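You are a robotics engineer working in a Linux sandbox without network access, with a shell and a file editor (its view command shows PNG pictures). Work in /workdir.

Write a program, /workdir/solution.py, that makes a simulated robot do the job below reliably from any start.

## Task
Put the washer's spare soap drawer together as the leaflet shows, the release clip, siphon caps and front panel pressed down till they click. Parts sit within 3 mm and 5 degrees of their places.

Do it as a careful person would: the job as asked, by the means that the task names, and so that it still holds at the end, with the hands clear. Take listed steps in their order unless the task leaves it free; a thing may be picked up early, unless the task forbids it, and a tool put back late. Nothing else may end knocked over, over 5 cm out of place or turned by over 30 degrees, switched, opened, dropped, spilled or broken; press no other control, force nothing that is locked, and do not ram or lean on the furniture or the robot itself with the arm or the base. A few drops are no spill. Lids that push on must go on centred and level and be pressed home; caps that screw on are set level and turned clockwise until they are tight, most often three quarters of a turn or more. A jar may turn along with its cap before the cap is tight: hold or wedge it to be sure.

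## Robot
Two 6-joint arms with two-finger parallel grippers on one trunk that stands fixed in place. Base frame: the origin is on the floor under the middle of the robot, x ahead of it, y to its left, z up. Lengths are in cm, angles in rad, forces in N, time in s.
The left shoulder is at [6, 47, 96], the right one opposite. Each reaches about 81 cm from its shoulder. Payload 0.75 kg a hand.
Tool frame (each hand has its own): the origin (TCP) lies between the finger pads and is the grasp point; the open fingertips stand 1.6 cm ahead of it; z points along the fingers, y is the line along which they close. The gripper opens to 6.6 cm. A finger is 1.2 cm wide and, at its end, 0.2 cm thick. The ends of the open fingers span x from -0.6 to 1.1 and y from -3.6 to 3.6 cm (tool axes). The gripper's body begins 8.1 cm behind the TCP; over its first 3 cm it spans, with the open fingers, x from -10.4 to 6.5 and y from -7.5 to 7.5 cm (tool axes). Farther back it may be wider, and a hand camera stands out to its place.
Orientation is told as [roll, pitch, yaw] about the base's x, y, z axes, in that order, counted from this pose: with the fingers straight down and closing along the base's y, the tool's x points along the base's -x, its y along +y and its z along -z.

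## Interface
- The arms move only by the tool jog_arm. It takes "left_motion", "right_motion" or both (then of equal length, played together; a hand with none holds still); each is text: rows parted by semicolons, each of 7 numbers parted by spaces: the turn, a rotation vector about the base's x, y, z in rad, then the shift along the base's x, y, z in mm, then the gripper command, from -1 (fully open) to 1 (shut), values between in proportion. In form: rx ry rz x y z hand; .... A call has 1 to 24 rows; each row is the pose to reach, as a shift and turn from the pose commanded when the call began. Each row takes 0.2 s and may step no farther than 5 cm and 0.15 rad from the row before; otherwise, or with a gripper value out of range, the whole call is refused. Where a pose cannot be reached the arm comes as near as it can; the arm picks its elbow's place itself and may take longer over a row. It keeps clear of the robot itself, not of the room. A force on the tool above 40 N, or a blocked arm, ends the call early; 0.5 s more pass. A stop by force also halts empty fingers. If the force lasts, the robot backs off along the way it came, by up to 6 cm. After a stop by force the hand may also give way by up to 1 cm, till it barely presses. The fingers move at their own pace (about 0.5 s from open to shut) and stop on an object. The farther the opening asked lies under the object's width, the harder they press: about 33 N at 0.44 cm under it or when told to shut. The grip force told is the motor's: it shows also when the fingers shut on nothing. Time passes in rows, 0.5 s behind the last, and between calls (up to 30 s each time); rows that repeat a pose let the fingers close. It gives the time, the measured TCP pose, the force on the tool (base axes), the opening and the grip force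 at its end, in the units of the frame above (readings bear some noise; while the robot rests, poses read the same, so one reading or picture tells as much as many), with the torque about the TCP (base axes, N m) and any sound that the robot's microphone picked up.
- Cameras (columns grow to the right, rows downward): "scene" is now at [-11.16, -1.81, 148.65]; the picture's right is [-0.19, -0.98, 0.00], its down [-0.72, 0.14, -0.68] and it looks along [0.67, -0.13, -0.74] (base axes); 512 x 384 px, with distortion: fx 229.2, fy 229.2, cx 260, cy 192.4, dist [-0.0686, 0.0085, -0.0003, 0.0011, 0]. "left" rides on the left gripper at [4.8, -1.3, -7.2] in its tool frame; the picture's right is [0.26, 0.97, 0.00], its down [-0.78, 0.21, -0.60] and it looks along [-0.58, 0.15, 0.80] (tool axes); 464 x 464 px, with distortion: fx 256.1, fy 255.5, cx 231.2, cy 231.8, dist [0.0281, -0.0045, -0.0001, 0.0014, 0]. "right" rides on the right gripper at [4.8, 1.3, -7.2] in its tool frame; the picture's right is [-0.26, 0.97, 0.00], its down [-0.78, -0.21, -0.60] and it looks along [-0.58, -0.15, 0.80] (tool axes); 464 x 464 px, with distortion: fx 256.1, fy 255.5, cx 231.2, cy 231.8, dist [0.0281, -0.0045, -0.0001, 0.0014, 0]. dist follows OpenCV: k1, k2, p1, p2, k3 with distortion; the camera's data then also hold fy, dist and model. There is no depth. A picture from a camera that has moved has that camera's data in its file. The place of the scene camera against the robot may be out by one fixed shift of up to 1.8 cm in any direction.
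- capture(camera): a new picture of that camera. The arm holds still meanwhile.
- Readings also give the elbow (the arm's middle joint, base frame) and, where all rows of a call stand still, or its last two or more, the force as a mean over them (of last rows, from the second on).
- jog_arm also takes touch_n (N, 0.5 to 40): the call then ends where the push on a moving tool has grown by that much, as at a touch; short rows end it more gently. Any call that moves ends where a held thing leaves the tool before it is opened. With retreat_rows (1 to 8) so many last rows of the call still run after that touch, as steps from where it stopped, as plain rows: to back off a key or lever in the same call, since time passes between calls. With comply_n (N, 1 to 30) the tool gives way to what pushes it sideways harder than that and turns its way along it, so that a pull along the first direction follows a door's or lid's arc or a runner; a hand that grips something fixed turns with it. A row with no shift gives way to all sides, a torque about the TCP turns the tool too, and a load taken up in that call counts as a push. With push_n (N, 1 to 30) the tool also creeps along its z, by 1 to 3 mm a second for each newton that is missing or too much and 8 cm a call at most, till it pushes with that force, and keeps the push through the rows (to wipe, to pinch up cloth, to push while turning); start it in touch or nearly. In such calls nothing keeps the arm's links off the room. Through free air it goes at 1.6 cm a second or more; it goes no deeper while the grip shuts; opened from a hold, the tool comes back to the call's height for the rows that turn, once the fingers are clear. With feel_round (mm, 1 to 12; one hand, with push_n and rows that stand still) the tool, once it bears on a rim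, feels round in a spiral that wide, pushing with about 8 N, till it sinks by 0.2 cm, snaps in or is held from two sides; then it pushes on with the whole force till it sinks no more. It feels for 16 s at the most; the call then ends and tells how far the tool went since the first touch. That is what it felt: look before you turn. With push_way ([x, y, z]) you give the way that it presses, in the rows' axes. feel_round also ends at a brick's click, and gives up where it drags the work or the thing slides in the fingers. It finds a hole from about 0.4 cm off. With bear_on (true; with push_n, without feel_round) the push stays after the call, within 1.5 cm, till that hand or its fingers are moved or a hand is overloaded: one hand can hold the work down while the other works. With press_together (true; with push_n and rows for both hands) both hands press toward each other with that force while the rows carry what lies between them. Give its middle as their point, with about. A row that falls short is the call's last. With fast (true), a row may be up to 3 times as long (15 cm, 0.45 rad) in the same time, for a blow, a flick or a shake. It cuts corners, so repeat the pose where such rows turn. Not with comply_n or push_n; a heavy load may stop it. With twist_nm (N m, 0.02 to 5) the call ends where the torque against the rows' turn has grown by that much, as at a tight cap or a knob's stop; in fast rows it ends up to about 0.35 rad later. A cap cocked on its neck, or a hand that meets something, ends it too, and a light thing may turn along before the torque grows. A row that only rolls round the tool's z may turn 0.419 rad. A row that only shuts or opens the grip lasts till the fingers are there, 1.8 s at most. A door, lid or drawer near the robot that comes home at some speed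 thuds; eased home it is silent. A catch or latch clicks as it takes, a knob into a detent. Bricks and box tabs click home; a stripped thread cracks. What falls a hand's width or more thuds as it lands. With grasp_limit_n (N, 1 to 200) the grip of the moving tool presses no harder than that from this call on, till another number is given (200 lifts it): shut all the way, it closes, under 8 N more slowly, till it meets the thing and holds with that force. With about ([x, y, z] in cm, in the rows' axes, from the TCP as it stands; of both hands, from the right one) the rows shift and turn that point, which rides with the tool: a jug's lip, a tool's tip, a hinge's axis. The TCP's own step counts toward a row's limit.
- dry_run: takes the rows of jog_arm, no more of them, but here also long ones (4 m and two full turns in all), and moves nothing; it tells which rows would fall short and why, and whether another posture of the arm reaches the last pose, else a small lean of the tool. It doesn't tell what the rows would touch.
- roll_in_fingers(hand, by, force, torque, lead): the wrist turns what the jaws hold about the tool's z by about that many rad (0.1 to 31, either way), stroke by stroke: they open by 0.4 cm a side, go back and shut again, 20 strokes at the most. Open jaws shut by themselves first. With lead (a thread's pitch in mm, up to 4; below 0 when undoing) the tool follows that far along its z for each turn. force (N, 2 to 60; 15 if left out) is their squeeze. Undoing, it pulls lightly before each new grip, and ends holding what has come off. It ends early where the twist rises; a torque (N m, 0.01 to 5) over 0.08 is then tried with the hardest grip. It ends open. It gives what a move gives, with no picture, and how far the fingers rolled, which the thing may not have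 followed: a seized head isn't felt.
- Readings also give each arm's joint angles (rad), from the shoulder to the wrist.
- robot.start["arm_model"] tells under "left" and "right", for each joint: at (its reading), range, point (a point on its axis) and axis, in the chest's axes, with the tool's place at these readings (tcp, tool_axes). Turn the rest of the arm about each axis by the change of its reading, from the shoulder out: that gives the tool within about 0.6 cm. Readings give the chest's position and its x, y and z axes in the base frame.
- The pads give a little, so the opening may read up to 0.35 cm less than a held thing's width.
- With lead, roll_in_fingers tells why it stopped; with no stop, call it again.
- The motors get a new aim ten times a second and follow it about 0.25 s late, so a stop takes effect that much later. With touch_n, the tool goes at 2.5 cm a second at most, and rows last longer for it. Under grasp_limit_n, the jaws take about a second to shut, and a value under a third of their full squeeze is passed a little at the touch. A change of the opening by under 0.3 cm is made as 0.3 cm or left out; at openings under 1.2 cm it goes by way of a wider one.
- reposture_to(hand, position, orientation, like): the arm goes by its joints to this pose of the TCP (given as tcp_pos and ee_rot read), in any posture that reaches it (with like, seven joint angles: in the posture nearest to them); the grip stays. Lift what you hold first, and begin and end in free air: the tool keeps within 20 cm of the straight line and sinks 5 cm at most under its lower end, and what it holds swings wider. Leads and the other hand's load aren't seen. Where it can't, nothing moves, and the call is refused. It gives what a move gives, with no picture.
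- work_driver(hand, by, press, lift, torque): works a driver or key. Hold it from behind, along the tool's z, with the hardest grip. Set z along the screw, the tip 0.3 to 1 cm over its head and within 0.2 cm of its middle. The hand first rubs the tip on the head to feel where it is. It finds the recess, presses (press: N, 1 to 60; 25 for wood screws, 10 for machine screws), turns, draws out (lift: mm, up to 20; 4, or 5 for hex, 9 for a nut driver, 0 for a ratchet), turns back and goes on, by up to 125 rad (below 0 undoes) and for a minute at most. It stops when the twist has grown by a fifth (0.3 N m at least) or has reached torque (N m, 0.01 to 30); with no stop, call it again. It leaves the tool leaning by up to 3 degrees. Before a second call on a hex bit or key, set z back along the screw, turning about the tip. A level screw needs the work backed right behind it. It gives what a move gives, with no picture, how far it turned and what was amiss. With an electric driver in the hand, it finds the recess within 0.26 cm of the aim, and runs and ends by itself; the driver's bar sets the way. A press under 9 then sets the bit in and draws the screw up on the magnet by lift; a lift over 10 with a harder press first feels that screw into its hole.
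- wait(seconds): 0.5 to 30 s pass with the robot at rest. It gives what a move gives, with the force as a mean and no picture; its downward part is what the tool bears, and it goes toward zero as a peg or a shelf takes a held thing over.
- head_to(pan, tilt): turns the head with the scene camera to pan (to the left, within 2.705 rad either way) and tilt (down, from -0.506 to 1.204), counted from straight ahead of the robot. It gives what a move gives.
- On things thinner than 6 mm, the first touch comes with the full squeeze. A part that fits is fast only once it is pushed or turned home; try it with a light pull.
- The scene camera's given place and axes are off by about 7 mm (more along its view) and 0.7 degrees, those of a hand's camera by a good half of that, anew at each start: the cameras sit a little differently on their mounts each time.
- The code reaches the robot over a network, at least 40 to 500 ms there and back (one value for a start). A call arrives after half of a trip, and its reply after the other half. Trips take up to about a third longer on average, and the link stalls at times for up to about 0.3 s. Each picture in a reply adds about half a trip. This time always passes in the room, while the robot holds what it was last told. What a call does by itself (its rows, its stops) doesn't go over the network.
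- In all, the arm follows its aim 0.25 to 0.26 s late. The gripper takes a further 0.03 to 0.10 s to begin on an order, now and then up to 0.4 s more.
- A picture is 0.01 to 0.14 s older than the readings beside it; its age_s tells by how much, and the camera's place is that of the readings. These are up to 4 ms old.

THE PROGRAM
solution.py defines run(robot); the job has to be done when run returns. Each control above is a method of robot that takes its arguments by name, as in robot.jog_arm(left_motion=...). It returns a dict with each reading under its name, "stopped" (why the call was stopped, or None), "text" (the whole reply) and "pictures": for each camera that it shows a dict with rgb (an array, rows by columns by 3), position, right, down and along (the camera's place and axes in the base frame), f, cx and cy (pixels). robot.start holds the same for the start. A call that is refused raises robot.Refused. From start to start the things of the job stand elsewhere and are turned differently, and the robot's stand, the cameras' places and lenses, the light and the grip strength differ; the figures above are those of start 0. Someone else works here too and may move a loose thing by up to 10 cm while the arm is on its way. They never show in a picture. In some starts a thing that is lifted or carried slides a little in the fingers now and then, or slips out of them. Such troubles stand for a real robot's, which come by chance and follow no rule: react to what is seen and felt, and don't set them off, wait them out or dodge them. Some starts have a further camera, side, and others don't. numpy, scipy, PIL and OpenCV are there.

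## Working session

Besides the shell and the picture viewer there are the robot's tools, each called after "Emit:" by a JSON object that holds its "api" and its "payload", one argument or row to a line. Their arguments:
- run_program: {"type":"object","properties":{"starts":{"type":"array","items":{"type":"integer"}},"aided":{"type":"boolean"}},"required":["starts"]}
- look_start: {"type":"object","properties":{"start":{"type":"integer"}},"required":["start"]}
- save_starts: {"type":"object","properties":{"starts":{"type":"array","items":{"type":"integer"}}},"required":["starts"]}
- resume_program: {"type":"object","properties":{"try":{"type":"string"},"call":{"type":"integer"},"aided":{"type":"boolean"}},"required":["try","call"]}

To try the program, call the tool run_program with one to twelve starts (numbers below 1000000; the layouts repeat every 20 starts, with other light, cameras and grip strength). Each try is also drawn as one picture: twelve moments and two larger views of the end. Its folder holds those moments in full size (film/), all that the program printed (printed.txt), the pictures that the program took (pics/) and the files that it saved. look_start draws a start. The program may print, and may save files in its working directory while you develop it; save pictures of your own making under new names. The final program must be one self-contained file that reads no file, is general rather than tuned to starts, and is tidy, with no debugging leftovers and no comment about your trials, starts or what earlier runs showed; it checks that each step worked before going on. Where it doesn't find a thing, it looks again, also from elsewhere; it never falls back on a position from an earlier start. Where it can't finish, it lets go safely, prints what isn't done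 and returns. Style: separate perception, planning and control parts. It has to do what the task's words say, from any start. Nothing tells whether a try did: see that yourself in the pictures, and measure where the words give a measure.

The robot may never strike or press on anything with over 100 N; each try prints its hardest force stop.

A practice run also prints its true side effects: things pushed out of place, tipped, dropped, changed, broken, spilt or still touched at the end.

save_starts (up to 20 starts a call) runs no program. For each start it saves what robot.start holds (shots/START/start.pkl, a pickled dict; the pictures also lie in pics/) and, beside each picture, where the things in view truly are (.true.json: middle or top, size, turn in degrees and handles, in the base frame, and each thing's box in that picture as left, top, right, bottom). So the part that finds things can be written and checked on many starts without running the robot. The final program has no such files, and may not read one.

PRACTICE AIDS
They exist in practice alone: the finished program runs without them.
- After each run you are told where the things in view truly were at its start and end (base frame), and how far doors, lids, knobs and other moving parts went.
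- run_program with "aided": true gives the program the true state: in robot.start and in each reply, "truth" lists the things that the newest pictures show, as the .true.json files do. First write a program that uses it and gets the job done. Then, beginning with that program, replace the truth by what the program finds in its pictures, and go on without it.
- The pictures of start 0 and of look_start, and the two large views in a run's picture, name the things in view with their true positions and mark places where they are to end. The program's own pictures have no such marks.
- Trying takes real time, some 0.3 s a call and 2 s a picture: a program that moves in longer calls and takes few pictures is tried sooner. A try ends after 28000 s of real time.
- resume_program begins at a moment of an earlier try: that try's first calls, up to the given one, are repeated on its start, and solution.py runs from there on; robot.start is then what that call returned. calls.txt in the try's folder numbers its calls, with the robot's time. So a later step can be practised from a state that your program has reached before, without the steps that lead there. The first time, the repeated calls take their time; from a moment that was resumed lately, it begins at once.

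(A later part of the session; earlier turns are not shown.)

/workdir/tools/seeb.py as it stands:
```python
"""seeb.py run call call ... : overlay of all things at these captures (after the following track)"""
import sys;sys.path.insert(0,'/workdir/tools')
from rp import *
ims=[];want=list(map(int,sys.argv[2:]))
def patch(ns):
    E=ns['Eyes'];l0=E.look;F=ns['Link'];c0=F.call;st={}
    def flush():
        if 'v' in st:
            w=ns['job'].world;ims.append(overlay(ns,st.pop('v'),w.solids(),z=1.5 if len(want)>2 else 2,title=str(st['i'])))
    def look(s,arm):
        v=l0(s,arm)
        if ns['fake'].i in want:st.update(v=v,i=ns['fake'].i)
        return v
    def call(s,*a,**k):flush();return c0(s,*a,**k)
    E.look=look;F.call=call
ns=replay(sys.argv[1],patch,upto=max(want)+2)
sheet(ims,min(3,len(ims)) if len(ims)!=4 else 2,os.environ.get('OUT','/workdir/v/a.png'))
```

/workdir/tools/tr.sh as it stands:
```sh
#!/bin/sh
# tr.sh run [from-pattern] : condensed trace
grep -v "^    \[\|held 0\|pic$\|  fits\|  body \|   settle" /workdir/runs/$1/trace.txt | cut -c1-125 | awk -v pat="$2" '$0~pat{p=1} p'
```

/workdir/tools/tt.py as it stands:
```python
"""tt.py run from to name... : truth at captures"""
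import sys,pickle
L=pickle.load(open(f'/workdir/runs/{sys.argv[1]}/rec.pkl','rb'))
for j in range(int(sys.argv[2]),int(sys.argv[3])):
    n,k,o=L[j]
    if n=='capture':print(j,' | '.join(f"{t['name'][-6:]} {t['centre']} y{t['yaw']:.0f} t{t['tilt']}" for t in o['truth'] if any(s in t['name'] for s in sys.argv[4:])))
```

Emit:
{"api": "run_program", "payload": {
  "starts": [98,102,103,104,105,106,110,111,112,114,116,117],
  "aided": true
}}

```text
start 98: the program ran to its end; ended at 735 s after 371 calls; force stops 0; side effects: none; picture: runs/023_start98/film.png
truly, at the start (base frame, cm): soap drawer body middle [56.7, 0.4, 76.4], turned -100.0 degrees; softener insert middle [45.6, 21.2, 75.9], turned -94.0 degrees; bleach insert middle [39.3, -9.6, 75.9], turned -116.0 degrees; liquid detergent gate middle [57.8, 21.9, 76.8], turned 111.0 degrees; siphon cap middle [46.3, -12.5, 76.4], turned 12.0 degrees; siphon cap middle [47.1, -17.4, 76.4], turned 26.0 degrees; release clip middle [60.7, -17.5, 75.1], turned -96.0 degrees; drawer front panel middle [35.3, 5.5, 75.2], turned 72.0 degrees; almond nougat box middle [40.0, 30.0, 75.3], turned -88.0 degrees; saffron tin middle [54.5, 30.5, 75.2], turned -95.0 degrees; olive soap box middle [39.0, 38.8, 75.7], turned -88.0 degrees; sewing kit tin middle [53.0, 39.0, 75.2], turned -92.0 degrees
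truly, at the end (base frame, cm): soap drawer body middle [53.7, -1.4, 76.4], turned -123.0 degrees; softener insert middle [48.9, 0.1, 76.9], turned -123.0 degrees; bleach insert middle [45.3, -3.2, 76.9], turned -123.0 degrees; liquid detergent gate middle [59.0, 0.8, 77.2], turned 57.0 degrees; siphon cap middle [46.3, -3.8, 78.0], turned -5.0 degrees; siphon cap middle [50.9, -1.2, 78.0], turned -81.0 degrees; release clip middle [58.3, -5.9, 77.7], turned -122.0 degrees; drawer front panel middle [44.5, 4.6, 77.7], turned -123.0 degrees; olive soap box middle [39.0, 38.8, 75.7], turned -88.0 degrees; almond nougat box middle [40.0, 30.0, 75.3], turned -88.0 degrees; brown parcel carton right bottom flap middle [37.0, 54.0, 74.5], turned to -0.0 degrees (shut 90.0, open 0.0); brown parcel carton back bottom flap middle [36.6, 57.5, 75.2], turned to 0.0 degrees (shut 90.0, open 0.0); sewing kit tin middle [53.0, 39.0, 75.2], turned -92.0 degrees; brown parcel carton back wall middle [46.0, 57.5, 75.2], turned to 178.0 degrees (shut 90.0, open 0.0); saffron tin middle [54.5, 30.5, 75.2], turned -95.0 degrees
truly, parts that move: brown parcel carton right bottom flap turns from 90 (shut) to 0 (open) degrees: -0 at the start, -0 to -0 on the way, -0 at the end; brown parcel carton back wall turns from 90 (shut) to 0 (open) degrees: 178 at the start, 178 to 178 on the way, 178 at the end; brown parcel carton back top flap turns from 90 (shut) to 0 (open) degrees: 0 at the start, 0 to 0 on the way, 0 at the end; brown parcel carton right wall turns from 90 (shut) to 0 (open) degrees: 2 at the start, 2 to 2 on the way, 2 at the end; brown parcel carton right top flap turns from 90 (shut) to 0 (open) degrees: -0 at the start, -0 to -0 on the way, -0 at the end; brown parcel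 carton back bottom flap turns from 90 (shut) to 0 (open) degrees: 0 at the start, 0 to 0 on the way, 0 at the end
calls 372 pics 70 cpu 79

start 102: the program ran to its end; ended at 840 s after 429 calls; force stops 0; side effects: none; picture: runs/023_start102/film.png
truly, at the start (base frame, cm): soap drawer body middle [48.6, 6.2, 76.4], turned -81.0 degrees; softener insert middle [31.7, 23.1, 75.9], turned 158.0 degrees; bleach insert middle [26.8, -0.8, 75.9], turned 44.0 degrees; liquid detergent gate middle [35.3, -9.5, 76.8], turned 49.0 degrees; siphon cap middle [45.8, -9.5, 74.9], turned -147.0 degrees; siphon cap middle [59.4, -6.7, 76.4], turned 32.0 degrees; release clip middle [54.9, -11.9, 75.1], turned -143.0 degrees; drawer front panel middle [33.5, 6.8, 77.6], turned -90.0 degrees; almond nougat box middle [35.0, 35.0, 75.3], turned -88.0 degrees; saffron tin middle [49.5, 35.5, 75.2], turned -95.0 degrees; olive soap box middle [34.0, 43.8, 75.7], turned -88.0 degrees; sewing kit tin middle [48.0, 44.0, 75.2], turned -92.0 degrees; soap drawer leaflet middle [74.1, 6.0, 87.3], turned -84.0 degrees
truly, at the end (base frame, cm): soap drawer body middle [47.9, 6.2, 76.4], turned -81.0 degrees; softener insert middle [43.4, 4.1, 76.9], turned -81.0 degrees; bleach insert middle [42.9, -0.7, 76.9], turned -81.0 degrees; liquid detergent gate middle [50.5, 11.4, 77.2], turned 99.0 degrees; siphon cap middle [44.0, -0.6, 78.0], turned -71.0 degrees; siphon cap middle [45.7, 4.5, 78.0], turned 42.0 degrees; release clip middle [54.4, 5.9, 77.7], turned -81.0 degrees; drawer front panel middle [37.1, 4.5, 77.7], turned -81.0 degrees; olive soap box middle [34.0, 43.8, 75.7], turned -88.0 degrees; almond nougat box middle [35.0, 35.0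, 75.3], turned -88.0 degrees; sewing kit tin middle [48.0, 44.0, 75.2], turned -92.0 degrees; saffron tin middle [49.5, 35.5, 75.2], turned -95.0 degrees; brown parcel carton back bottom flap middle [31.6, 62.5, 75.2], turned to 0.0 degrees (shut 90.0, open 0.0); brown parcel carton back wall middle [41.0, 62.5, 75.2], turned to 178.0 degrees (shut 90.0, open 0.0); brown parcel carton back top flap middle [50.4, 62.5, 75.2], turned to 0.0 degrees (shut 90.0, open 0.0)
truly, parts that move: brown parcel carton back wall turns from 90 (shut) to 0 (open) degrees: 178 at the start, 178 to 178 on the way, 178 at the end; brown parcel carton back top flap turns from 90 (shut) to 0 (open) degrees: 0 at the start, 0 to 0 on the way, 0 at the end; brown parcel carton back bottom flap turns from 90 (shut) to 0 (open) degrees: 0 at the start, 0 to 0 on the way, 0 at the end; brown parcel carton right top flap turns from 90 (shut) to 0 (open) degrees: -0 at the start, -0 to -0 on the way, -0 at the end; brown parcel carton right wall turns from 90 (shut) to 0 (open) degrees: 2 at the start, 2 to 2 on the way, 2 at the end; brown parcel carton right bottom flap turns from 90 (shut) to 0 (open) degrees: -0 at the start, -0 to -0 on the way, -0 at the end
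release clip: the release clip is no longer there
front panel: stopped in row 5 (left hand): the held thing left the tool; the commanded pose is now the measured one
front panel: stopped in row 5 (left hand): the held thing left the tool; the commanded pose is now the measured one
front panel: stopped in row 5 (left hand): the held thing left the tool; the commanded pose is now the measured one
calls 430 pics 86 cpu 83

start 103: the program ran to its end; ended at 630 s after 344 calls; force stops 0; side effects: none; picture: runs/023_start103/film.png
truly, at the start (base frame, cm): soap drawer body middle [49.1, 7.1, 76.4], turned -87.0 degrees; softener insert middle [42.0, 25.6, 75.9], turned 54.0 degrees; bleach insert middle [31.1, 18.1, 75.9], turned -136.0 degrees; liquid detergent gate middle [58.6, 27.3, 76.8], turned 79.0 degrees; siphon cap middle [53.4, -4.7, 76.4], turned 18.0 degrees; siphon cap middle [46.4, -16.9, 76.4], turned -20.0 degrees; release clip middle [62.2, -16.2, 75.1], turned -43.0 degrees; drawer front panel middle [31.9, 1.9, 77.6], turned -113.0 degrees; almond nougat box middle [35.0, 35.0, 75.3], turned -88.0 degrees; saffron tin middle [49.5, 35.5, 75.2], turned -95.0 degrees; olive soap box middle [34.0, 43.8, 75.7], turned -88.0 degrees; sewing kit tin middle [48.0, 44.0, 75.2], turned -92.0 degrees
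truly, at the end (base frame, cm): soap drawer body middle [48.6, 6.6, 76.4], turned -88.0 degrees; softener insert middle [43.8, 5.1, 76.9], turned -88.0 degrees; bleach insert middle [42.8, 0.3, 76.9], turned -88.0 degrees; liquid detergent gate middle [51.7, 11.5, 77.2], turned 92.0 degrees; siphon cap middle [46.1, 5.2, 78.0], turned 7.0 degrees; siphon cap middle [44.0, 0.4, 78.0], turned 117.0 degrees; release clip middle [55.0, 5.5, 77.7], turned 92.0 degrees; drawer front panel middle [37.7, 6.1, 77.7], turned -88.0 degrees; olive soap box middle [34.0, 43.8, 75.7], turned -88.0 degrees; almond nougat box middle [35.0, 35.0, 75.3], turned -88.0 degrees; brown parcel carton right bottom flap middle [32.0, 59.0, 74.5], turned to -0.0 degrees (shut 90.0, open 0.0); sewing kit tin middle [48.0, 44.0, 75.2], turned -92.0 degrees; saffron tin middle [49.5, 35.5, 75.2], turned -95.0 degrees; brown parcel carton back bottom flap middle [31.6, 62.5, 75.2], turned to 0.0 degrees (shut 90.0, open 0.0); brown parcel carton back wall middle [41.0, 62.5, 75.2], turned to 178.0 degrees (shut 90.0, open 0.0); brown parcel carton back top flap middle [50.4, 62.5, 75.2], turned to 0.0 degrees (shut 90.0, open 0.0)
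truly, parts that move: brown parcel carton right bottom flap turns from 90 (shut) to 0 (open) degrees: -0 at the start, -0 to -0 on the way, -0 at the end; brown parcel carton back wall turns from 90 (shut) to 0 (open) degrees: 178 at the start, 178 to 178 on the way, 178 at the end; brown parcel carton back top flap turns from 90 (shut) to 0 (open) degrees: 0 at the start, 0 to 0 on the way, 0 at the end; brown parcel carton back bottom flap turns from 90 (shut) to 0 (open) degrees: 0 at the start, 0 to 0 on the way, 0 at the end; brown parcel carton right top flap turns from 90 (shut) to 0 (open) degrees: -0 at the start, -0 to -0 on the way, -0 at the end; brown parcel carton right wall turns from 90 (shut) to 0 (open) degrees: 2 at the start, 2 to 2 on the way, 2 at the end
calls 345 pics 65 cpu 64

start 104: the program ran to its end; ended at 1007 s after 537 calls; force stops 0; side effects: none; picture: runs/023_start104/film.png
truly, at the start (base frame, cm): soap drawer body middle [48.6, -0.7, 76.4], turned 79.0 degrees; softener insert middle [47.6, 14.2, 75.9], turned -83.0 degrees; bleach insert middle [32.4, -19.6, 75.9], turned -57.0 degrees; liquid detergent gate middle [33.3, 13.2, 76.8], turned 172.0 degrees; siphon cap middle [55.4, -18.0, 76.4], turned -5.0 degrees; siphon cap middle [46.1, -21.5, 74.9], turned -127.0 degrees; release clip middle [59.4, -22.7, 75.1], turned -100.0 degrees; drawer front panel middle [30.9, -1.2, 77.6], turned -76.0 degrees; almond nougat box middle [35.0, 25.0, 75.3], turned -88.0 degrees; olive soap box middle [34.0, 33.8, 75.7], turned -88.0 degrees; saffron tin middle [49.5, 25.5, 75.2], turned -95.0 degrees
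truly, at the end (base frame, cm): soap drawer body middle [47.8, -1.3, 76.4], turned 80.0 degrees; softener insert middle [52.8, -0.8, 76.9], turned 80.0 degrees; bleach insert middle [54.7, 3.6, 76.9], turned 80.0 degrees; liquid detergent gate middle [43.8, -5.3, 77.2], turned -100.0 degrees; siphon cap middle [50.5, -0.4, 78.0], turned -74.0 degrees; siphon cap middle [53.6, 3.8, 78.0], turned -140.0 degrees; release clip middle [41.8, 1.1, 77.7], turned 80.0 degrees; drawer front panel middle [58.6, -3.1, 77.7], turned 81.0 degrees; olive soap box middle [34.0, 33.8, 75.7], turned -88.0 degrees; brown parcel carton back bottom flap middle [31.6, 52.5, 75.2], turned to 0.0 degrees (shut 90.0, open 0.0); almond nougat box middle [35.0, 25.0, 75.3], turned -88.0 degrees; brown parcel carton back wall middle [41.0, 52.5, 75.2], turned to 178.0 degrees (shut 90.0, open 0.0); sewing kit tin middle [48.0, 34.0, 75.2], turned -92.0 degrees; saffron tin middle [49.5, 25.5, 75.2], turned -95.0 degrees; brown parcel carton right top flap middle [50.0, 49.0, 74.5], turned to -0.0 degrees (shut 90.0, open 0.0); brown parcel carton back top flap middle [50.4, 52.5, 75.2], turned to 0.0 degrees (shut 90.0, open 0.0)
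truly, parts that move: brown parcel carton right top flap turns from 90 (shut) to 0 (open) degrees: -0 at the start, -0 to -0 on the way, -0 at the end; brown parcel carton back wall turns from 90 (shut) to 0 (open) degrees: 178 at the start, 178 to 178 on the way, 178 at the end; brown parcel carton back top flap turns from 90 (shut) to 0 (open) degrees: 0 at the start, 0 to 0 on the way, 0 at the end; brown parcel carton back bottom flap turns from 90 (shut) to 0 (open) degrees: 0 at the start, 0 to 0 on the way, 0 at the end; brown parcel carton right wall turns from 90 (shut) to 0 (open) degrees: 2 at the start, 2 to 2 on the way, 2 at the end; brown parcel carton right bottom flap turns from 90 (shut) to 0 (open) degrees: -0 at the start, -0 to -0 on the way, -0 at the end
release clip: the release clip is no longer there
release clip: the release clip sits askew in the fingers
release clip: the release clip sits askew in the fingers
release clip: the release clip sits askew in the fingers
calls 538 pics 96 cpu 87

start 105: the program ran to its end; ended at 578 s after 327 calls; force stops 0; side effects: none; picture: runs/023_start105/film.png
truly, at the start (base frame, cm): soap drawer body middle [51.7, 6.7, 76.4], turned -89.0 degrees; softener insert middle [36.5, 20.2, 75.9], turned 92.0 degrees; bleach insert middle [33.8, -13.3, 75.9], turned 4.0 degrees; liquid detergent gate middle [57.2, 24.5, 76.8], turned 113.0 degrees; siphon cap middle [34.5, -4.7, 76.4], turned -28.0 degrees; siphon cap middle [56.3, -14.2, 76.4], turned -3.0 degrees; release clip middle [50.6, -8.1, 75.1], turned -102.0 degrees; drawer front panel middle [38.4, 2.4, 77.6], turned -90.0 degrees; almond nougat box middle [35.0, 35.0, 75.3], turned -88.0 degrees; saffron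 tin middle [49.5, 35.5, 75.2], turned -95.0 degrees; olive soap box middle [34.0, 43.8, 75.7], turned -88.0 degrees; sewing kit tin middle [48.0, 44.0, 75.2], turned -92.0 degrees
truly, at the end (base frame, cm): soap drawer body middle [51.1, 6.9, 76.4], turned -89.0 degrees; softener insert middle [46.3, 5.6, 76.9], turned -89.0 degrees; bleach insert middle [45.1, 0.8, 76.9], turned -89.0 degrees; liquid detergent gate middle [54.4, 11.6, 77.2], turned 91.0 degrees; siphon cap middle [48.6, 5.6, 78.0], turned -87.0 degrees; siphon cap middle [46.3, 0.8, 78.0], turned 12.0 degrees; release clip middle [57.5, 5.7, 77.7], turned -88.0 degrees; drawer front panel middle [40.2, 6.8, 77.7], turned -89.0 degrees; olive soap box middle [34.0, 43.8, 75.7], turned -88.0 degrees; almond nougat box middle [35.0, 35.0, 75.3], turned -88.0 degrees; sewing kit tin middle [48.0, 44.0, 75.2], turned -92.0 degrees; saffron tin middle [49.5, 35.5, 75.2], turned -95.0 degrees; brown parcel carton back bottom flap middle [31.6, 62.5, 75.2], turned to 0.0 degrees (shut 90.0, open 0.0); brown parcel carton back wall middle [41.0, 62.5, 75.2], turned to 178.0 degrees (shut 90.0, open 0.0)
truly, parts that move: brown parcel carton back top flap turns from 90 (shut) to 0 (open) degrees: 0 at the start, 0 to 0 on the way, 0 at the end; brown parcel carton back wall turns from 90 (shut) to 0 (open) degrees: 178 at the start, 178 to 178 on the way, 178 at the end; brown parcel carton back bottom flap turns from 90 (shut) to 0 (open) degrees: 0 at the start, 0 to 0 on the way, 0 at the end; brown parcel carton right wall turns from 90 (shut) to 0 (open) degrees: 2 at the start, 2 to 2 on the way, 2 at the end; brown parcel carton right top flap turns from 90 (shut) to 0 (open) degrees: -0 at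 the start, -0 to -0 on the way, -0 at the end
calls 328 pics 62 cpu 63

start 106: the program ran to its end; ended at 784 s after 407 calls; force stops 0; side effects: none; picture: runs/023_start106/film.png
truly, at the start (base frame, cm): soap drawer body middle [48.8, 12.5, 76.4], turned -68.0 degrees; softener insert middle [27.1, -2.7, 75.9], turned -158.0 degrees; bleach insert middle [33.5, -13.6, 75.9], turned 112.0 degrees; liquid detergent gate middle [31.2, 21.0, 76.8], turned 119.0 degrees; siphon cap middle [40.5, -5.2, 74.9], turned 36.0 degrees; siphon cap middle [59.4, -12.9, 76.4], turned 21.0 degrees; release clip middle [52.4, -8.2, 75.1], turned 174.0 degrees; drawer front panel middle [33.3, 5.0, 77.6], turned -90.0 degrees; almond nougat box middle [35.0, 35.0, 75.3], turned -88.0 degrees; saffron tin middle [49.5, 35.5, 75.2], turned -95.0 degrees; olive soap box middle [34.0, 43.8, 75.7], turned -88.0 degrees; sewing kit tin middle [48.0, 44.0, 75.2], turned -92.0 degrees
truly, at the end (base frame, cm): soap drawer body middle [48.3, 12.6, 76.4], turned -68.0 degrees; softener insert middle [44.3, 9.6, 76.9], turned -68.0 degrees; bleach insert middle [45.0, 4.7, 76.9], turned -69.0 degrees; liquid detergent gate middle [49.8, 18.2, 77.2], turned 112.0 degrees; siphon cap middle [46.1, 5.2, 78.0], turned -89.0 degrees; siphon cap middle [46.5, 10.5, 78.0], turned -166.0 degrees; release clip middle [54.7, 13.7, 77.7], turned 111.0 degrees; drawer front panel middle [38.2, 8.6, 77.7], turned -68.0 degrees; olive soap box middle [34.0, 43.8, 75.7], turned -88.0 degrees; almond nougat box middle [35.0, 35.0, 75.3], turned -88.0 degrees; sewing kit tin middle [48.0, 44.0, 75.2], turned -92.0 degrees; saffron tin middle [49.5, 35.5, 75.2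], turned -95.0 degrees; brown parcel carton back bottom flap middle [31.6, 62.5, 75.2], turned to 0.0 degrees (shut 90.0, open 0.0); brown parcel carton back wall middle [41.0, 62.5, 75.2], turned to 178.0 degrees (shut 90.0, open 0.0)
truly, parts that move: brown parcel carton back top flap turns from 90 (shut) to 0 (open) degrees: 0 at the start, 0 to 0 on the way, 0 at the end; brown parcel carton right bottom flap turns from 90 (shut) to 0 (open) degrees: -0 at the start, -0 to -0 on the way, -0 at the end; brown parcel carton right top flap turns from 90 (shut) to 0 (open) degrees: -0 at the start, -0 to -0 on the way, -0 at the end; brown parcel carton back wall turns from 90 (shut) to 0 (open) degrees: 178 at the start, 178 to 178 on the way, 178 at the end; brown parcel carton back bottom flap turns from 90 (shut) to 0 (open) degrees: 0 at the start, 0 to 0 on the way, 0 at the end; brown parcel carton right wall turns from 90 (shut) to 0 (open) degrees: 2 at the start, 2 to 2 on the way, 2 at the end
softener insert: the softener insert is not in the fingers
calls 408 pics 72 cpu 77

start 110: the program ran to its end; ended at 664 s after 355 calls; force stops 0; side effects: none; picture: runs/023_start110/film.png
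truly, at the start (base frame, cm): soap drawer body middle [53.7, -1.1, 76.4], turned -88.0 degrees; softener insert middle [43.6, 14.5, 75.9], turned -91.0 degrees; bleach insert middle [34.2, -18.4, 75.9], turned -42.0 degrees; liquid detergent gate middle [44.3, 21.9, 76.8], turned -136.0 degrees; siphon cap middle [40.3, -5.8, 76.4], turned 20.0 degrees; siphon cap middle [53.5, -20.8, 76.4], turned 6.0 degrees; release clip middle [58.8, -15.4, 75.1], turned -105.0 degrees; drawer front panel middle [35.7, 5.2, 77.6], turned -89.0 degrees; almond nougat box middle [40.0, 30.0, 75.3], turned -88.0 degrees; saffron tin middle [54.5, 30.5, 75.2], turned -95.0 degrees; olive soap box middle [39.0, 38.8, 75.7], turned -88.0 degrees
truly, at the end (base frame, cm): soap drawer body middle [52.2, 1.9, 76.4], turned -66.0 degrees; softener insert middle [48.4, -1.3, 76.9], turned -66.0 degrees; bleach insert middle [49.2, -6.0, 76.9], turned -65.0 degrees; liquid detergent gate middle [53.3, 7.6, 77.2], turned -65.0 degrees; siphon cap middle [50.3, -5.5, 78.0], turned 116.0 degrees; siphon cap middle [50.6, -0.3, 78.0], turned -45.0 degrees; release clip middle [58.5, 3.3, 77.7], turned 113.0 degrees; drawer front panel middle [42.3, -2.6, 77.7], turned -66.0 degrees; olive soap box middle [39.0, 38.8, 75.7], turned -88.0 degrees; almond nougat box middle [40.0, 30.0, 75.3], turned -88.0 degrees; brown parcel carton right bottom flap middle [37.0, 54.0, 74.5], turned to -0.0 degrees (shut 90.0, open 0.0); brown parcel carton back bottom flap middle [36.6, 57.5, 75.2], turned to 0.0 degrees (shut 90.0, open 0.0); sewing kit tin middle [53.0, 39.0, 75.2], turned -92.0 degrees; brown parcel carton back wall middle [46.0, 57.5, 75.2], turned to 178.0 degrees (shut 90.0,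 open 0.0); saffron tin middle [54.5, 30.5, 75.2], turned -95.0 degrees; brown parcel carton back top flap middle [55.4, 57.5, 75.2], turned to 0.0 degrees (shut 90.0, open 0.0)
truly, parts that move: brown parcel carton right wall turns from 90 (shut) to 0 (open) degrees: 2 at the start, 2 to 2 on the way, 2 at the end; brown parcel carton right top flap turns from 90 (shut) to 0 (open) degrees: -0 at the start, -0 to -0 on the way, -0 at the end; brown parcel carton right bottom flap turns from 90 (shut) to 0 (open) degrees: -0 at the start, -0 to -0 on the way, -0 at the end; brown parcel carton back bottom flap turns from 90 (shut) to 0 (open) degrees: 0 at the start, 0 to 0 on the way, 0 at the end; brown parcel carton back wall turns from 90 (shut) to 0 (open) degrees: 178 at the start, 178 to 178 on the way, 178 at the end; brown parcel carton back top flap turns from 90 (shut) to 0 (open) degrees: 0 at the start, 0 to 0 on the way, 0 at the end
calls 356 pics 67 cpu 81

start 111: the program ran to its end; ended at 553 s after 336 calls; force stops 0; side effects: none; picture: runs/023_start111/film.png
truly, at the start (base frame, cm): soap drawer body middle [54.1, 0.6, 76.4], turned -173.0 degrees; softener insert middle [34.2, 20.5, 75.9], turned 138.0 degrees; bleach insert middle [32.2, -20.9, 75.9], turned -105.0 degrees; liquid detergent gate middle [48.9, 17.6, 76.8], turned -50.0 degrees; siphon cap middle [55.0, -18.6, 76.4], turned 5.0 degrees; siphon cap middle [46.6, -18.1, 76.4], turned -7.0 degrees; release clip middle [59.7, -19.1, 75.1], turned 124.0 degrees; drawer front panel middle [34.6, 2.9, 77.6], turned -63.0 degrees; almond nougat box middle [35.0, 30.0, 75.3], turned -88.0 degrees; saffron tin middle [49.5, 30.5, 75.2], turned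 -95.0 degrees; olive soap box middle [34.0, 38.8, 75.7], turned -88.0 degrees; sewing kit tin middle [48.0, 39.0, 75.2], turned -92.0 degrees; soap drawer leaflet middle [75.7, 0.2, 87.3], turned -89.0 degrees
truly, at the end (base frame, cm): soap drawer body middle [54.2, 0.3, 76.4], turned -173.0 degrees; softener insert middle [52.4, 5.0, 76.9], turned -173.0 degrees; bleach insert middle [47.5, 5.6, 76.9], turned -173.0 degrees; liquid detergent gate middle [59.3, -2.4, 77.2], turned -174.0 degrees; siphon cap middle [47.6, 4.4, 78.0], turned 102.0 degrees; siphon cap middle [52.7, 2.7, 78.0], turned 89.0 degrees; release clip middle [53.6, -6.1, 77.7], turned 7.0 degrees; drawer front panel middle [52.9, 11.2, 77.7], turned -173.0 degrees; olive soap box middle [34.0, 38.8, 75.7], turned -88.0 degrees; almond nougat box middle [35.0, 30.0, 75.3], turned -88.0 degrees; brown parcel carton back bottom flap middle [31.6, 57.5, 75.2], turned to 0.0 degrees (shut 90.0, open 0.0); sewing kit tin middle [48.0, 39.0, 75.2], turned -92.0 degrees; brown parcel carton back wall middle [41.0, 57.5, 75.2], turned to 178.0 degrees (shut 90.0, open 0.0); saffron tin middle [49.5, 30.5, 75.2], turned -95.0 degrees; brown parcel carton back top flap middle [50.4, 57.5, 75.2], turned to 0.0 degrees (shut 90.0, open 0.0)
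truly, parts that move: brown parcel carton right top flap turns from 90 (shut) to 0 (open) degrees: -0 at the start, -0 to -0 on the way, -0 at the end; brown parcel carton back top flap turns from 90 (shut) to 0 (open) degrees: 0 at the start, 0 to 0 on the way, 0 at the end; brown parcel carton back wall turns from 90 (shut) to 0 (open) degrees: 178 at the start, 178 to 178 on the way, 178 at the end; brown parcel carton back bottom flap turns from 90 (shut) to 0 (open) degrees: 0 at the start, 0 to 0 on the way, 0 at the end
calls 337 pics 65 cpu 64

start 112: the program ran to its end; ended at 708 s after 398 calls; force stops 0; side effects: none; picture: runs/023_start112/film.png
truly, at the start (base frame, cm): soap drawer body middle [50.6, 11.7, 76.4], turned -89.0 degrees; softener insert middle [32.9, 29.2, 75.9], turned -12.0 degrees; bleach insert middle [33.0, -7.0, 75.9], turned 110.0 degrees; liquid detergent gate middle [49.7, 28.1, 76.8], turned -107.0 degrees; siphon cap middle [43.9, -6.4, 74.9], turned 47.0 degrees; siphon cap middle [50.1, -7.3, 76.4], turned 10.0 degrees; release clip middle [60.2, -6.3, 75.1], turned -155.0 degrees; drawer front panel middle [34.5, 7.7, 77.6], turned -79.0 degrees; almond nougat box middle [35.0, 40.0, 75.3], turned -88.0 degrees; saffron tin middle [49.5, 40.5, 75.2], turned -95.0 degrees; soap drawer leaflet middle [75.3, 14.2, 87.3], turned -96.0 degrees; olive soap box middle [34.0, 48.8, 75.7], turned -88.0 degrees; sewing kit tin middle [48.0, 49.0, 75.2], turned -92.0 degrees
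truly, at the end (base frame, cm): soap drawer body middle [50.4, 12.0, 76.4], turned -90.0 degrees; softener insert middle [45.7, 10.7, 76.9], turned -90.0 degrees; bleach insert middle [44.5, 5.9, 76.9], turned -90.0 degrees; liquid detergent gate middle [53.7, 16.8, 77.2], turned -89.0 degrees; siphon cap middle [45.6, 5.9, 78.0], turned -27.0 degrees; siphon cap middle [48.0, 10.7, 78.0], turned -23.0 degrees; release clip middle [56.8, 10.7, 77.7], turned 90.0 degrees; drawer front panel middle [39.5, 11.9, 77.7], turned -89.0 degrees; almond nougat box middle [35.0, 40.0, 75.3], turned -88.0 degrees; olive soap box middle [34.0, 48.8, 75.7], turned -88.0 degrees; saffron tin middle [49.5, 40.5, 75.2], turned -95.0 degrees; sewing kit tin middle [48.0, 49.0, 75.2], turned -92.0 degrees; brown parcel carton right bottom flap middle [32.0, 64.0, 74.5], turned to -0.0 degrees (shut 90.0, open 0.0); brown parcel carton back bottom flap middle [31.6, 67.5, 75.2], turned to 0.0 degrees (shut 90.0, open 0.0); brown parcel carton right wall middle [41.0, 64.0, 74.5], turned to 2.0 degrees (shut 90.0, open 0.0); brown parcel carton back wall middle [41.0, 67.5, 75.2], turned to 178.0 degrees (shut 90.0, open 0.0)
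truly, parts that move: brown parcel carton right top flap turns from 90 (shut) to 0 (open) degrees: -0 at the start, -0 to -0 on the way, -0 at the end; brown parcel carton right wall turns from 90 (shut) to 0 (open) degrees: 2 at the start, 2 to 2 on the way, 2 at the end; brown parcel carton back top flap turns from 90 (shut) to 0 (open) degrees: 0 at the start, 0 to 0 on the way, 0 at the end; brown parcel carton back wall turns from 90 (shut) to 0 (open) degrees: 178 at the start, 178 to 178 on the way, 178 at the end; brown parcel carton right bottom flap turns from 90 (shut) to 0 (open) degrees: -0 at the start, -0 to -0 on the way, -0 at the end; brown parcel carton back bottom flap turns from 90 (shut) to 0 (open) degrees: 0 at the start, 0 to 0 on the way, 0 at the end
release clip: the release clip is no longer there
calls 399 pics 72 cpu 75

start 114: the program ran to its end; ended at 542 s after 341 calls; force stops 0; side effects: none; picture: runs/023_start114/film.png
truly, at the start (base frame, cm): soap drawer body middle [48.3, -0.2, 76.4], turned -104.0 degrees; softener insert middle [30.8, 19.0, 75.9], turned -96.0 degrees; bleach insert middle [35.2, -18.2, 75.9], turned -43.0 degrees; liquid detergent gate middle [61.0, 16.8, 76.8], turned -126.0 degrees; siphon cap middle [44.4, -17.6, 76.4], turned 22.0 degrees; siphon cap middle [51.7, -21.4, 76.4], turned 11.0 degrees; release clip middle [55.9, -16.9, 75.1], turned 167.0 degrees; drawer front panel middle [30.5, -3.1, 77.6], turned -72.0 degrees; almond nougat box middle [35.0, 30.0, 75.3], turned -88.0 degrees; saffron tin middle [49.5, 30.5, 75.2], turned -95.0 degrees; olive soap box middle [34.0, 38.8, 75.7], turned -88.0 degrees; sewing kit tin middle [48.0, 39.0, 75.2], turned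 -92.0 degrees; soap drawer leaflet middle [75.8, 0.4, 87.3], turned -93.0 degrees
truly, at the end (base frame, cm): soap drawer body middle [47.7, -0.3, 76.4], turned -104.0 degrees; softener insert middle [42.7, -0.5, 76.9], turned -104.0 degrees; bleach insert middle [40.4, -4.8, 76.9], turned -104.0 degrees; liquid detergent gate middle [52.1, 3.4, 77.2], turned -104.0 degrees; siphon cap middle [41.5, -5.1, 78.0], turned 52.0 degrees; siphon cap middle [45.0, -1.0, 78.0], turned 25.0 degrees; release clip middle [53.5, -3.1, 77.7], turned -104.0 degrees; drawer front panel middle [37.1, 2.2, 77.7], turned -104.0 degrees; olive soap box middle [34.0, 38.8, 75.7], turned -88.0 degrees; almond nougat box middle [35.0, 30.0, 75.3], turned -88.0 degrees; brown parcel carton back bottom flap middle [31.6, 57.5, 75.2], turned to 0.0 degrees (shut 90.0, open 0.0); sewing kit tin middle [48.0, 39.0, 75.2], turned -92.0 degrees; brown parcel carton back wall middle [41.0, 57.5, 75.2], turned to 178.0 degrees (shut 90.0, open 0.0); saffron tin middle [49.5, 30.5, 75.2], turned -95.0 degrees; brown parcel carton back top flap middle [50.4, 57.5, 75.2], turned to 0.0 degrees (shut 90.0, open 0.0)
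truly, parts that move: brown parcel carton right wall turns from 90 (shut) to 0 (open) degrees: 2 at the start, 2 to 2 on the way, 2 at the end; brown parcel carton back wall turns from 90 (shut) to 0 (open) degrees: 178 at the start, 178 to 178 on the way, 178 at the end; brown parcel carton back bottom flap turns from 90 (shut) to 0 (open) degrees: 0 at the start, 0 to 0 on the way, 0 at the end; brown parcel carton back top flap turns from 90 (shut) to 0 (open) degrees: 0 at the start, 0 to 0 on the way, 0 at the end; brown parcel carton right top flap turns from 90 (shut) to 0 (open) degrees: -0 at the start, -0 to -0 on the way, -0 at the end
release clip: the release clip sits askew in the fingers
calls 342 pics 67 cpu 66

start 116: the program ran to its end; ended at 651 s after 321 calls; force stops 0; side effects: none; picture: runs/023_start116/film.png
truly, at the start (base frame, cm): soap drawer body middle [48.3, 6.8, 76.4], turned -99.0 degrees; softener insert middle [39.8, 25.8, 75.9], turned 17.0 degrees; bleach insert middle [33.2, -12.6, 75.9], turned 120.0 degrees; liquid detergent gate middle [29.6, 27.3, 76.8], turned 48.0 degrees; siphon cap middle [47.0, -8.6, 76.4], turned 16.0 degrees; siphon cap middle [60.2, -15.3, 76.4], turned -8.0 degrees; release clip middle [52.5, -8.3, 75.1], turned -126.0 degrees; drawer front panel middle [28.9, 7.2, 77.6], turned -92.0 degrees; almond nougat box middle [35.0, 35.0, 75.3], turned -88.0 degrees; saffron tin middle [49.5, 35.5, 75.2], turned -95.0 degrees; olive soap box middle [34.0, 43.8, 75.7], turned -88.0 degrees; soap drawer leaflet middle [74.0, 10.5, 87.3], turned -96.0 degrees; sewing kit tin middle [48.0, 44.0, 75.2], turned -92.0 degrees
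truly, at the end (base frame, cm): soap drawer body middle [47.9, 7.0, 76.4], turned -99.0 degrees; softener insert middle [42.9, 6.5, 76.9], turned -100.0 degrees; bleach insert middle [41.0, 2.0, 76.9], turned -100.0 degrees; liquid detergent gate middle [51.9, 11.1, 77.2], turned -100.0 degrees; siphon cap middle [42.1, 1.8, 78.0], turned 5.0 degrees; siphon cap middle [45.3, 6.0, 78.0], turned -3.0 degrees; release clip middle [53.9, 4.6, 77.7], turned -99.0 degrees; drawer front panel middle [37.1, 8.8, 77.7], turned -99.0 degrees; olive soap box middle [34.0, 43.8, 75.7], turned -88.0 degrees; almond nougat box middle [35.0, 35.0, 75.3], turned -88.0 degrees; sewing kit tin middle [48.0, 44.0, 75.2], turned -92.0 degrees; saffron tin middle [49.5, 35.5, 75.2], turned -95.0 degrees; brown parcel carton back bottom flap middle [31.6, 62.5, 75.2], turned to 0.0 degrees (shut 90.0, open 0.0); brown parcel carton right wall middle [41.0, 59.0, 74.5], turned to 2.0 degrees (shut 90.0, open 0.0); brown parcel carton back wall middle [41.0, 62.5, 75.2], turned to 178.0 degrees (shut 90.0, open 0.0); brown parcel carton back top flap middle [50.4, 62.5, 75.2], turned to 0.0 degrees (shut 90.0, open 0.0)
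truly, parts that move: brown parcel carton back wall turns from 90 (shut) to 0 (open) degrees: 178 at the start, 178 to 178 on the way, 178 at the end; brown parcel carton back top flap turns from 90 (shut) to 0 (open) degrees: 0 at the start, 0 to 0 on the way, 0 at the end; brown parcel carton back bottom flap turns from 90 (shut) to 0 (open) degrees: 0 at the start, 0 to 0 on the way, 0 at the end; brown parcel carton right top flap turns from 90 (shut) to 0 (open) degrees: -0 at the start, -0 to -0 on the way, -0 at the end; brown parcel carton right wall turns from 90 (shut) to 0 (open) degrees: 2 at the start, 2 to 2 on the way, 2 at the end
calls 322 pics 64 cpu 63

start 117: the program ran to its end; ended at 683 s after 356 calls; force stops 0; side effects: none; picture: runs/023_start117/film.png
truly, at the start (base frame, cm): soap drawer body middle [53.3, -4.9, 76.4], turned -93.0 degrees; softener insert middle [34.6, 15.0, 75.9], turned -52.0 degrees; bleach insert middle [39.2, -20.8, 75.9], turned -84.0 degrees; liquid detergent gate middle [54.3, 11.7, 76.8], turned 20.0 degrees; siphon cap middle [50.3, -17.6, 76.4], turned -3.0 degrees; siphon cap middle [48.3, -25.0, 76.4], turned -22.0 degrees; release clip middle [55.3, -20.6, 75.1], turned 105.0 degrees; drawer front panel middle [32.4, -6.8, 75.2], turned 81.0 degrees; almond nougat box middle [35.0, 25.0, 75.3], turned -88.0 degrees; olive soap box middle [34.0, 33.8, 75.7], turned -88.0 degrees; saffron tin middle [49.5, 25.5, 75.2], turned -95.0 degrees; sewing kit tin middle [48.0, 34.0, 75.2], turned -92.0 degrees
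truly, at the end (base frame, cm): soap drawer body middle [52.5, -5.5, 76.4], turned -93.0 degrees; softener insert middle [47.6, -6.6, 76.9], turned -93.0 degrees; bleach insert middle [46.1, -11.3, 76.9], turned -93.0 degrees; liquid detergent gate middle [56.1, -1.0, 77.2], turned 88.0 degrees; siphon cap middle [49.9, -6.8, 78.0], turned -7.0 degrees; siphon cap middle [47.3, -11.3, 78.0], turned -9.0 degrees; release clip middle [58.7, -7.1, 77.7], turned 87.0 degrees; drawer front panel middle [41.6, -5.0, 77.7], turned -93.0 degrees; olive soap box middle [34.0, 33.8, 75.7], turned -88.0 degrees; brown parcel carton right bottom flap middle [32.0, 49.0, 74.5], turned to -0.0 degrees (shut 90.0, open 0.0); brown parcel carton back bottom flap middle [31.6, 52.5, 75.2], turned to 0.0 degrees (shut 90.0, open 0.0); almond nougat box middle [35.0, 25.0, 75.3], turned -88.0 degrees; brown parcel carton back wall middle [41.0, 52.5, 75.2], turned to 178.0 degrees (shut 90.0, open 0.0); sewing kit tin middle [48.0, 34.0, 75.2], turned -92.0 degrees; saffron tin middle [49.5, 25.5, 75.2], turned -95.0 degrees; brown parcel carton back top flap middle [50.4, 52.5, 75.2], turned to 0.0 degrees (shut 90.0, open 0.0)
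truly, parts that move: brown parcel carton right wall turns from 90 (shut) to 0 (open) degrees: 2 at the start, 2 to 2 on the way, 2 at the end; brown parcel carton back top flap turns from 90 (shut) to 0 (open) degrees: 0 at the start, 0 to 0 on the way, 0 at the end; brown parcel carton back wall turns from 90 (shut) to 0 (open) degrees: 178 at the start, 178 to 178 on the way, 178 at the end; brown parcel carton right top flap turns from 90 (shut) to 0 (open) degrees: -0 at the start, -0 to -0 on the way, -0 at the end; brown parcel carton right bottom flap turns from 90 (shut) to 0 (open) degrees: -0 at the start, -0 to -0 on the way, -0 at the end; brown parcel carton back bottom flap turns from 90 (shut) to 0 (open) degrees: 0 at the start, 0 to 0 on the way, 0 at the end
calls 357 pics 70 cpu 71
```

```bash
cd /workdir && python3 tools/chk.py '023*' | grep -v "^      "; sh tools/tr.sh 023_start104 "^release clip" | head -70
```

```text
023_start98 t 735.3 worst 0.11 ok snaps 4 thud 0 blocked 0 tips 0 stops 0
023_start102 t 839.8 worst 0.13 ok snaps 4 thud 0 blocked 0 tips 0 stops 6
023_start103 t 630.3 worst 0.12 ok snaps 4 thud 0 blocked 0 tips 1 stops 0
023_start104 t 1007.2 worst 0.12 ok snaps 4 thud 0 blocked 0 tips 1 stops 0
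023_start105 t 577.9 worst 0.11 ok snaps 4 thud 0 blocked 0 tips 0 stops 0
023_start106 t 784.1 worst 0.16 ok snaps 4 thud 0 blocked 0 tips 0 stops 0
023_start110 t 663.8 worst 0.11 ok snaps 4 thud 0 blocked 0 tips 0 stops 0
023_start111 t 552.9 worst 0.15 ok snaps 4 thud 0 blocked 0 tips 0 stops 0
023_start112 t 708.3 worst 0.14 ok snaps 4 thud 0 blocked 0 tips 0 stops 0
023_start114 t 542.2 worst 0.16 ok snaps 4 thud 0 blocked 0 tips 0 stops 0
023_start116 t 651.1 worst 0.14 ok snaps 4 thud 0 blocked 0 tips 0 stops 0
023_start117 t 683.2 worst 0.16 ok snaps 4 thud 0 blocked 0 tips 0 stops 0
release clip [('r', 20, 3.2), ('r', 20, 3.2)] t 185.9
  confirm 0.02 0.02 356 [-0.01 -0.22  0.  ]
!! release clip: the release clip is no longer there
search ['release clip'] [ 57.8  -21.8   75.67]
search ['release clip'] [ 57.8  -21.8   75.67]
search ['release clip'] [ 57.8  -21.8   75.67]
  found red 0.55 0.82 [ 52.41 -25.13  74.83]
release clip [('r', 20, 3.2), ('r', 20, 3.2)] t 215.9
  confirm 0.7 0.98 366 [ 0.   -0.02  0.03]
  grasp [-0.29 -0.14 -0.11] opening 3.16 3.2
  taken 0.55 [-0.1   0.08  0.05]
  miss [0.02 0.11 3.39] [ 0.86 -0.15  0.85]
  miss [0.03 0.01 1.36] [0.3  0.39 0.37]
!! release clip: the release clip sits askew in the fingers
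  down [0.08 0.03 0.24]
release clip [('r', 20, 3.2), ('r', 20, 3.2)] t 275.1
  confirm 0.69 0.98 356 [-0.01 -0.05  0.04]
  grasp [-0.15 -0.04 -0.14] opening 3.16 3.2
  taken 0.57 [ 0.02 -0.01  0.08]
  miss [-0.09  0.11  3.33] [0.93 0.45 0.72]
  SLID 0.48 21 25 [-0.    0.03 -0.04] [-0.13 -0.66  0.21]
  miss [0.05 0.02 1.25] [0.18 0.76 0.16]
!! release clip: the release clip sits askew in the fingers
  down [-0.04  0.05  0.27]
release clip [('r', 20, 3.2), ('r', 20, 3.2)] t 327.3
  confirm 0.68 0.97 359 [-0.01 -0.04  0.06]
  grasp [-0.28 -0.15 -0.11] opening 3.16 3.2
  taken 0.54 [-0.08  0.13  0.07]
  miss [-0.06  0.04  3.5 ] [1.46 0.41 0.98]
  SLID 0.53 22 27 [ 0.02  0.03 -0.04] [ 0.17 -1.02  0.44]
  miss [ 0.06 -0.06  1.35] [0.04 0.96 0.5 ]
!! release clip: the release clip sits askew in the fingers
  down [0.03 0.05 0.3 ]
release clip [('r', 20, 3.2), ('r', 20, 3.2)] t 378.1
  confirm 0.67 0.96 366 [-0.05 -0.07  0.05]
  grasp [-0.22 -0.07  0.04] opening 3.16 3.2
  taken 0.54 [0.03 0.17 0.07]
  miss [-0.28  0.2   3.03] [1.58 1.23 0.88]
  miss [-0.09  0.04  1.31] [0.32 0.54 0.13]
  miss [-0.07  0.03  0.19] [ 0.66  1.46 -0.11]
  press 14 [-0.04 -0.04 -0.05] [-4.8 -5.7 17.1] 0.923
  press 24 [-0.03 -0.04 -0.07] [ 2.3  3.1 27.2] 0.944
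# 197 jog_arm snap None False
  press 34 [ 0.    0.   -0.19] [ 6.7  9.3 35.7] 0.966
  clicked True drop 0.0
  seating release clip [-0.07  0.07  0.09] 1.5
softener insert [('l', 0, 4.3), ('l', 0, 4.3), ('l', 30, 4.3), ('l', 30, 4.3)] t 420.3
  confirm 0.81 1.1 422 [-0.01  0.01  0.04]
  grasp [-0.01 -0.    0.02] opening 4.17 4.3
  taken 0.74 [-0.03  0.    0.02]
  down [ 0.04 -0.03  0.17]
softener insert [('l', 30, 4.3), ('l', 30, 4.3)] t 473.5
  confirm 0.77 0.99 409 [-0.03 -0.11  0.09]
  grasp [-0.08  0.11 -0.11] opening 4.17 4.3
  taken 0.75 [ 0.03 -0.02 -0.01]
  miss [0.01 0.13 6.04] [ 0.31  0.11 -0.01]
  miss [0.02 0.   4.22] [0.09 0.2  0.18]
  miss [0.03 0.07 1.02] [0.5  0.41 0.33]
  clicked False drop 1.0
  seating softener insert [-0.02  0.01 -0.05] 0.8
bleach insert [('r', 19, 0.3), ('r', 20, 0.3), ('l', 20, 4.3), ('l', 20, 4.3)] t 527.3
  confirm 0.82 1.11 267 [0.12 0.03 0.05]
  grasp [-0.01 -0.04  0.05] opening 0.2 0.3
  taken 0.72 [ 0.02 -0.03  0.04]
  down [0.02 0.2  0.17]
bleach insert [('l', 20, 4.3), ('l', 20, 4.3)] t 583.3
  confirm 0.81 1.08 345 [0.07 0.09 0.06]
  grasp [ 0.07  0.04 -0.  ] opening 4.17 4.3
  taken 0.77 [-0.03 -0.    0.01]
  miss [0.06 0.16 6.11] [ 0.32 -0.34  0.14]
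```

```bash
cd /workdir && sh tools/tr.sh 023_start102 "^front panel" | head -50;  echo; sh tools/tr.sh 023_start114 "^release clip" | head -30; echo;  awk '/^softener insert/{p=1} p' runs/023_start106/trace.txt | cut -c1-130 | head -24
```

```text
front panel [('l', 0, 1.4), ('l', 0, 1.4)] t 587.7
  confirm 0.74 0.98 324 [0.02 0.02 0.01]
  grasp [0.01 0.04 0.07] opening 1.3 1.4
  taken 0.77 [ 0.03 -0.1  -0.  ]
# 317 jog_arm None stopped in row 5 (left hand): the held thing left the tool; the commanded pose is now the measured one Fal
!! front panel: stopped in row 5 (left hand): the held thing left the tool; the commanded pose is now the measured one
search ['front panel'] [33.8   7.   75.87]
search ['front panel'] [30.6   7.   75.87]
search ['front panel'] [37.   10.2  75.87]
  found pale 0.73 0.99 [32.64  7.07 77.39]
front panel [('l', 10, 1.4), ('l', 10, 1.4)] t 639.4
  confirm 0.7 0.95 378 [ 0.   -0.08  0.01]
  grasp [ 0.11 -0.04  0.03] opening 1.33 1.4
  taken 0.62 [ 0.09 -0.12 -0.02]
# 342 jog_arm None stopped in row 5 (left hand): the held thing left the tool; the commanded pose is now the measured one Fal
!! front panel: stopped in row 5 (left hand): the held thing left the tool; the commanded pose is now the measured one
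search ['front panel'] [32.2   7.   75.87]
search ['front panel'] [32.2   7.   75.87]
search ['front panel'] [33.8   7.   75.87]
  found pale 0.63 0.9 [32.25  7.79 77.34]
front panel [('l', 0, 1.4), ('l', 0, 1.4)] t 689.1
  confirm 0.67 0.92 335 [ 0.01  0.12 -0.  ]
  grasp [ 0.11 -0.01  0.08] opening 1.33 1.4
  taken 0.66 [ 0.08 -0.03 -0.01]
# 366 jog_arm None stopped in row 5 (left hand): the held thing left the tool; the commanded pose is now the measured one Fal
!! front panel: stopped in row 5 (left hand): the held thing left the tool; the commanded pose is now the measured one
search ['front panel'] [32.2   7.   75.87]
search ['front panel'] [32.2   7.   75.87]
search ['front panel'] [35.4  10.2  75.87]
  found pale 0.65 0.92 [32.3   7.67 77.31]
front panel [('l', 0, 1.4), ('l', 0, 1.4)] t 737.8
  confirm 0.68 0.93 293 [ 0.02 -0.    0.04]
  grasp [ 0.01 -0.01 -0.04] opening 1.3 1.4
  taken 0.72 [ 0.   -0.03  0.02]
  miss [-0.1  -0.18  7.19] [-0.73 -0.2   0.03]
  miss [-0.02 -0.18  5.21] [ 0.35 -0.12 -0.03]
  miss [ 0.02 -0.02  5.16] [-0.57  0.14  0.07]
  miss [-0.06  0.    0.09] [0.36 0.42 0.08]
# 414 jog_arm snap None False
  press 14 [-0.01  0.02 -0.14] [-4.   6.8 15.9] 0.783
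  clicked True drop 0.0
  seating front panel [-0.02  0.02 -0.01] 0.3
  seating detergent gate [-0.05 -0.04  0.08] 0.3
  seating release clip [ 0.01 -0.02 -0.01] 0.8
  seating softener insert [-0.   -0.01  0.  ] 0.2
  seating bleach insert [ 0.01 -0.06  0.  ] 0.4
  seating siphon cap [ 0.03  0.01 -0.08] 0.3
  seating siphon cap [ 0.05 -0.04 -0.1 ] 0.4
  seating front panel [-0.05 -0.02 -0.01] 0.3
!! calls 430 pics 86 cpu 83

release clip [('r', 10, 2.4), ('r', 10, 2.4), ('r', 30, 3.2), ('r', 30, 3.2)] t 176.4
  confirm 0.51 0.79 411 [-0.02 -0.04  0.04]
  grasp [-0.09 -0.09 -0.08] opening 2.3 2.4
  taken 0.4 [ 0.05 -0.02  0.04]
  down [0.05 0.   0.16]
release clip [('r', 30, 3.2), ('r', 30, 3.2)] t 210.7
  confirm 0.51 0.79 354 [0.03 0.05 0.05]
  grasp [ 0.07 -0.06 -0.09] opening 3.14 3.2
  taken 0.5 [-0.01  0.07  0.05]
  miss [0.13 0.2  3.44] [-1.25 -0.39  0.82]
  miss [-0.01  0.03  1.51] [-0.29  0.27  0.26]
!! release clip: the release clip sits askew in the fingers
  down [0.09 0.05 0.22]
release clip [('r', 30, 3.2), ('r', 30, 3.2)] t 260.9
  confirm 0.53 0.81 354 [ 0.03 -0.    0.03]
  grasp [0.02 0.02 0.04] opening 3.14 3.2
  taken 0.51 [0.04 0.04 0.06]
  miss [0.08 0.11 3.57] [-1.14 -0.27  1.4 ]
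  miss [0.   0.02 1.42] [-0.25 -0.04  0.01]
  miss [ 0.09 -0.03  0.2 ] [-0.38 -0.05  0.03]
  press 14 [-0.01 -0.04 -0.09] [ 8.   5.5 17. ] 1.025
# 155 jog_arm snap None False
  press 24 [-0.03 -0.11 -0.24] [ 0.5  1.5 24.1] 1.048
  clicked True drop 0.0
  seating release clip [ 0.03 -0.02  0.02] 1.8
softener insert [('l', 10, 4.3), ('l', 10, 4.3)] t 295.1
  confirm 0.85 1.1 469 [ 0.01 -0.05  0.02]
  grasp [-0.11 -0.03  0.05] opening 4.18 4.3
  taken 0.68 [0.04 0.03 0.01]
  miss [ 0.01 -0.13  6.03] [-0.22 -0.33 -0.2 ]

softener insert [('l', 1, 4.3), ('l', 0, 4.3)] t 288.3
# 134 pic
  confirm 0.79 1.07 515 [ 0.   -0.03  0.02]
   settle 2 0.5
    [0.06 0.03 2.95] 0.09 [-0.7  0.9  2.6]
    [0.08 0.   2.44] 0.08 [-0.1 -0.8  3. ]
    [ 0.1  -0.04  1.97] 0.11 [ 1.1 -2.1  3.5]
    [0.1  0.05 1.53] 0.17 [ 0.8 -0.6  2.7]
    [0.1  0.04 1.03] 0.17 [ 1.5 -1.   2.7]
    [0.1  0.02 0.56] 0.2 [ 1.7 -1.6  2.2]
    [ 0.02  0.12 -0.12] 0.02 [0.  1.4 2.9]
  grasp [ 0.02  0.12 -0.12] opening 4.17 4.3
# 145 pic
  taken 0.13 [0.04 0.07 0.04]
!! softener insert: the softener insert is not in the fingers
search ['softener insert'] [29.   -2.6  75.81]
# 149 pic
search ['softener insert'] [29.   -2.6  75.81]
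# 152 pic
search ['softener insert'] [29.   -7.4  75.81]
# 157 pic
  found blue 0.72 0.99 [25.25  2.58 75.76]
softener insert [('l', 0, 0.3), ('l', 0, 0.3)] t 344.9
# 161 pic
```

```bash
cd /workdir && python3 tools/tt.py 023_start106 100 165 softener; python3 tools/seeb.py 023_start106 134 145
```

```text
105 insert [27.1, -2.7, 75.9] y-158 t0
114 insert [27.1, -2.7, 75.9] y-158 t0
117 insert [27.1, -2.7, 75.9] y-158 t0
120 insert [27.1, -2.7, 75.9] y-158 t0
125 insert [27.1, -2.7, 75.9] y-158 t0
131 insert [27.1, -2.7, 75.9] y-158 t0
134 insert [27.1, -2.7, 75.9] y-158 t0
145 insert [25.0, 2.5, 75.9] y-157 t0
149 insert [25.0, 2.5, 75.9] y-157 t0
152 insert [25.0, 2.5, 75.9] y-157 t0
157 insert [25.0, 2.5, 75.9] y-157 t0
161 insert [25.0, 2.5, 75.9] y-157 t0
replay: End('end at 147')
```

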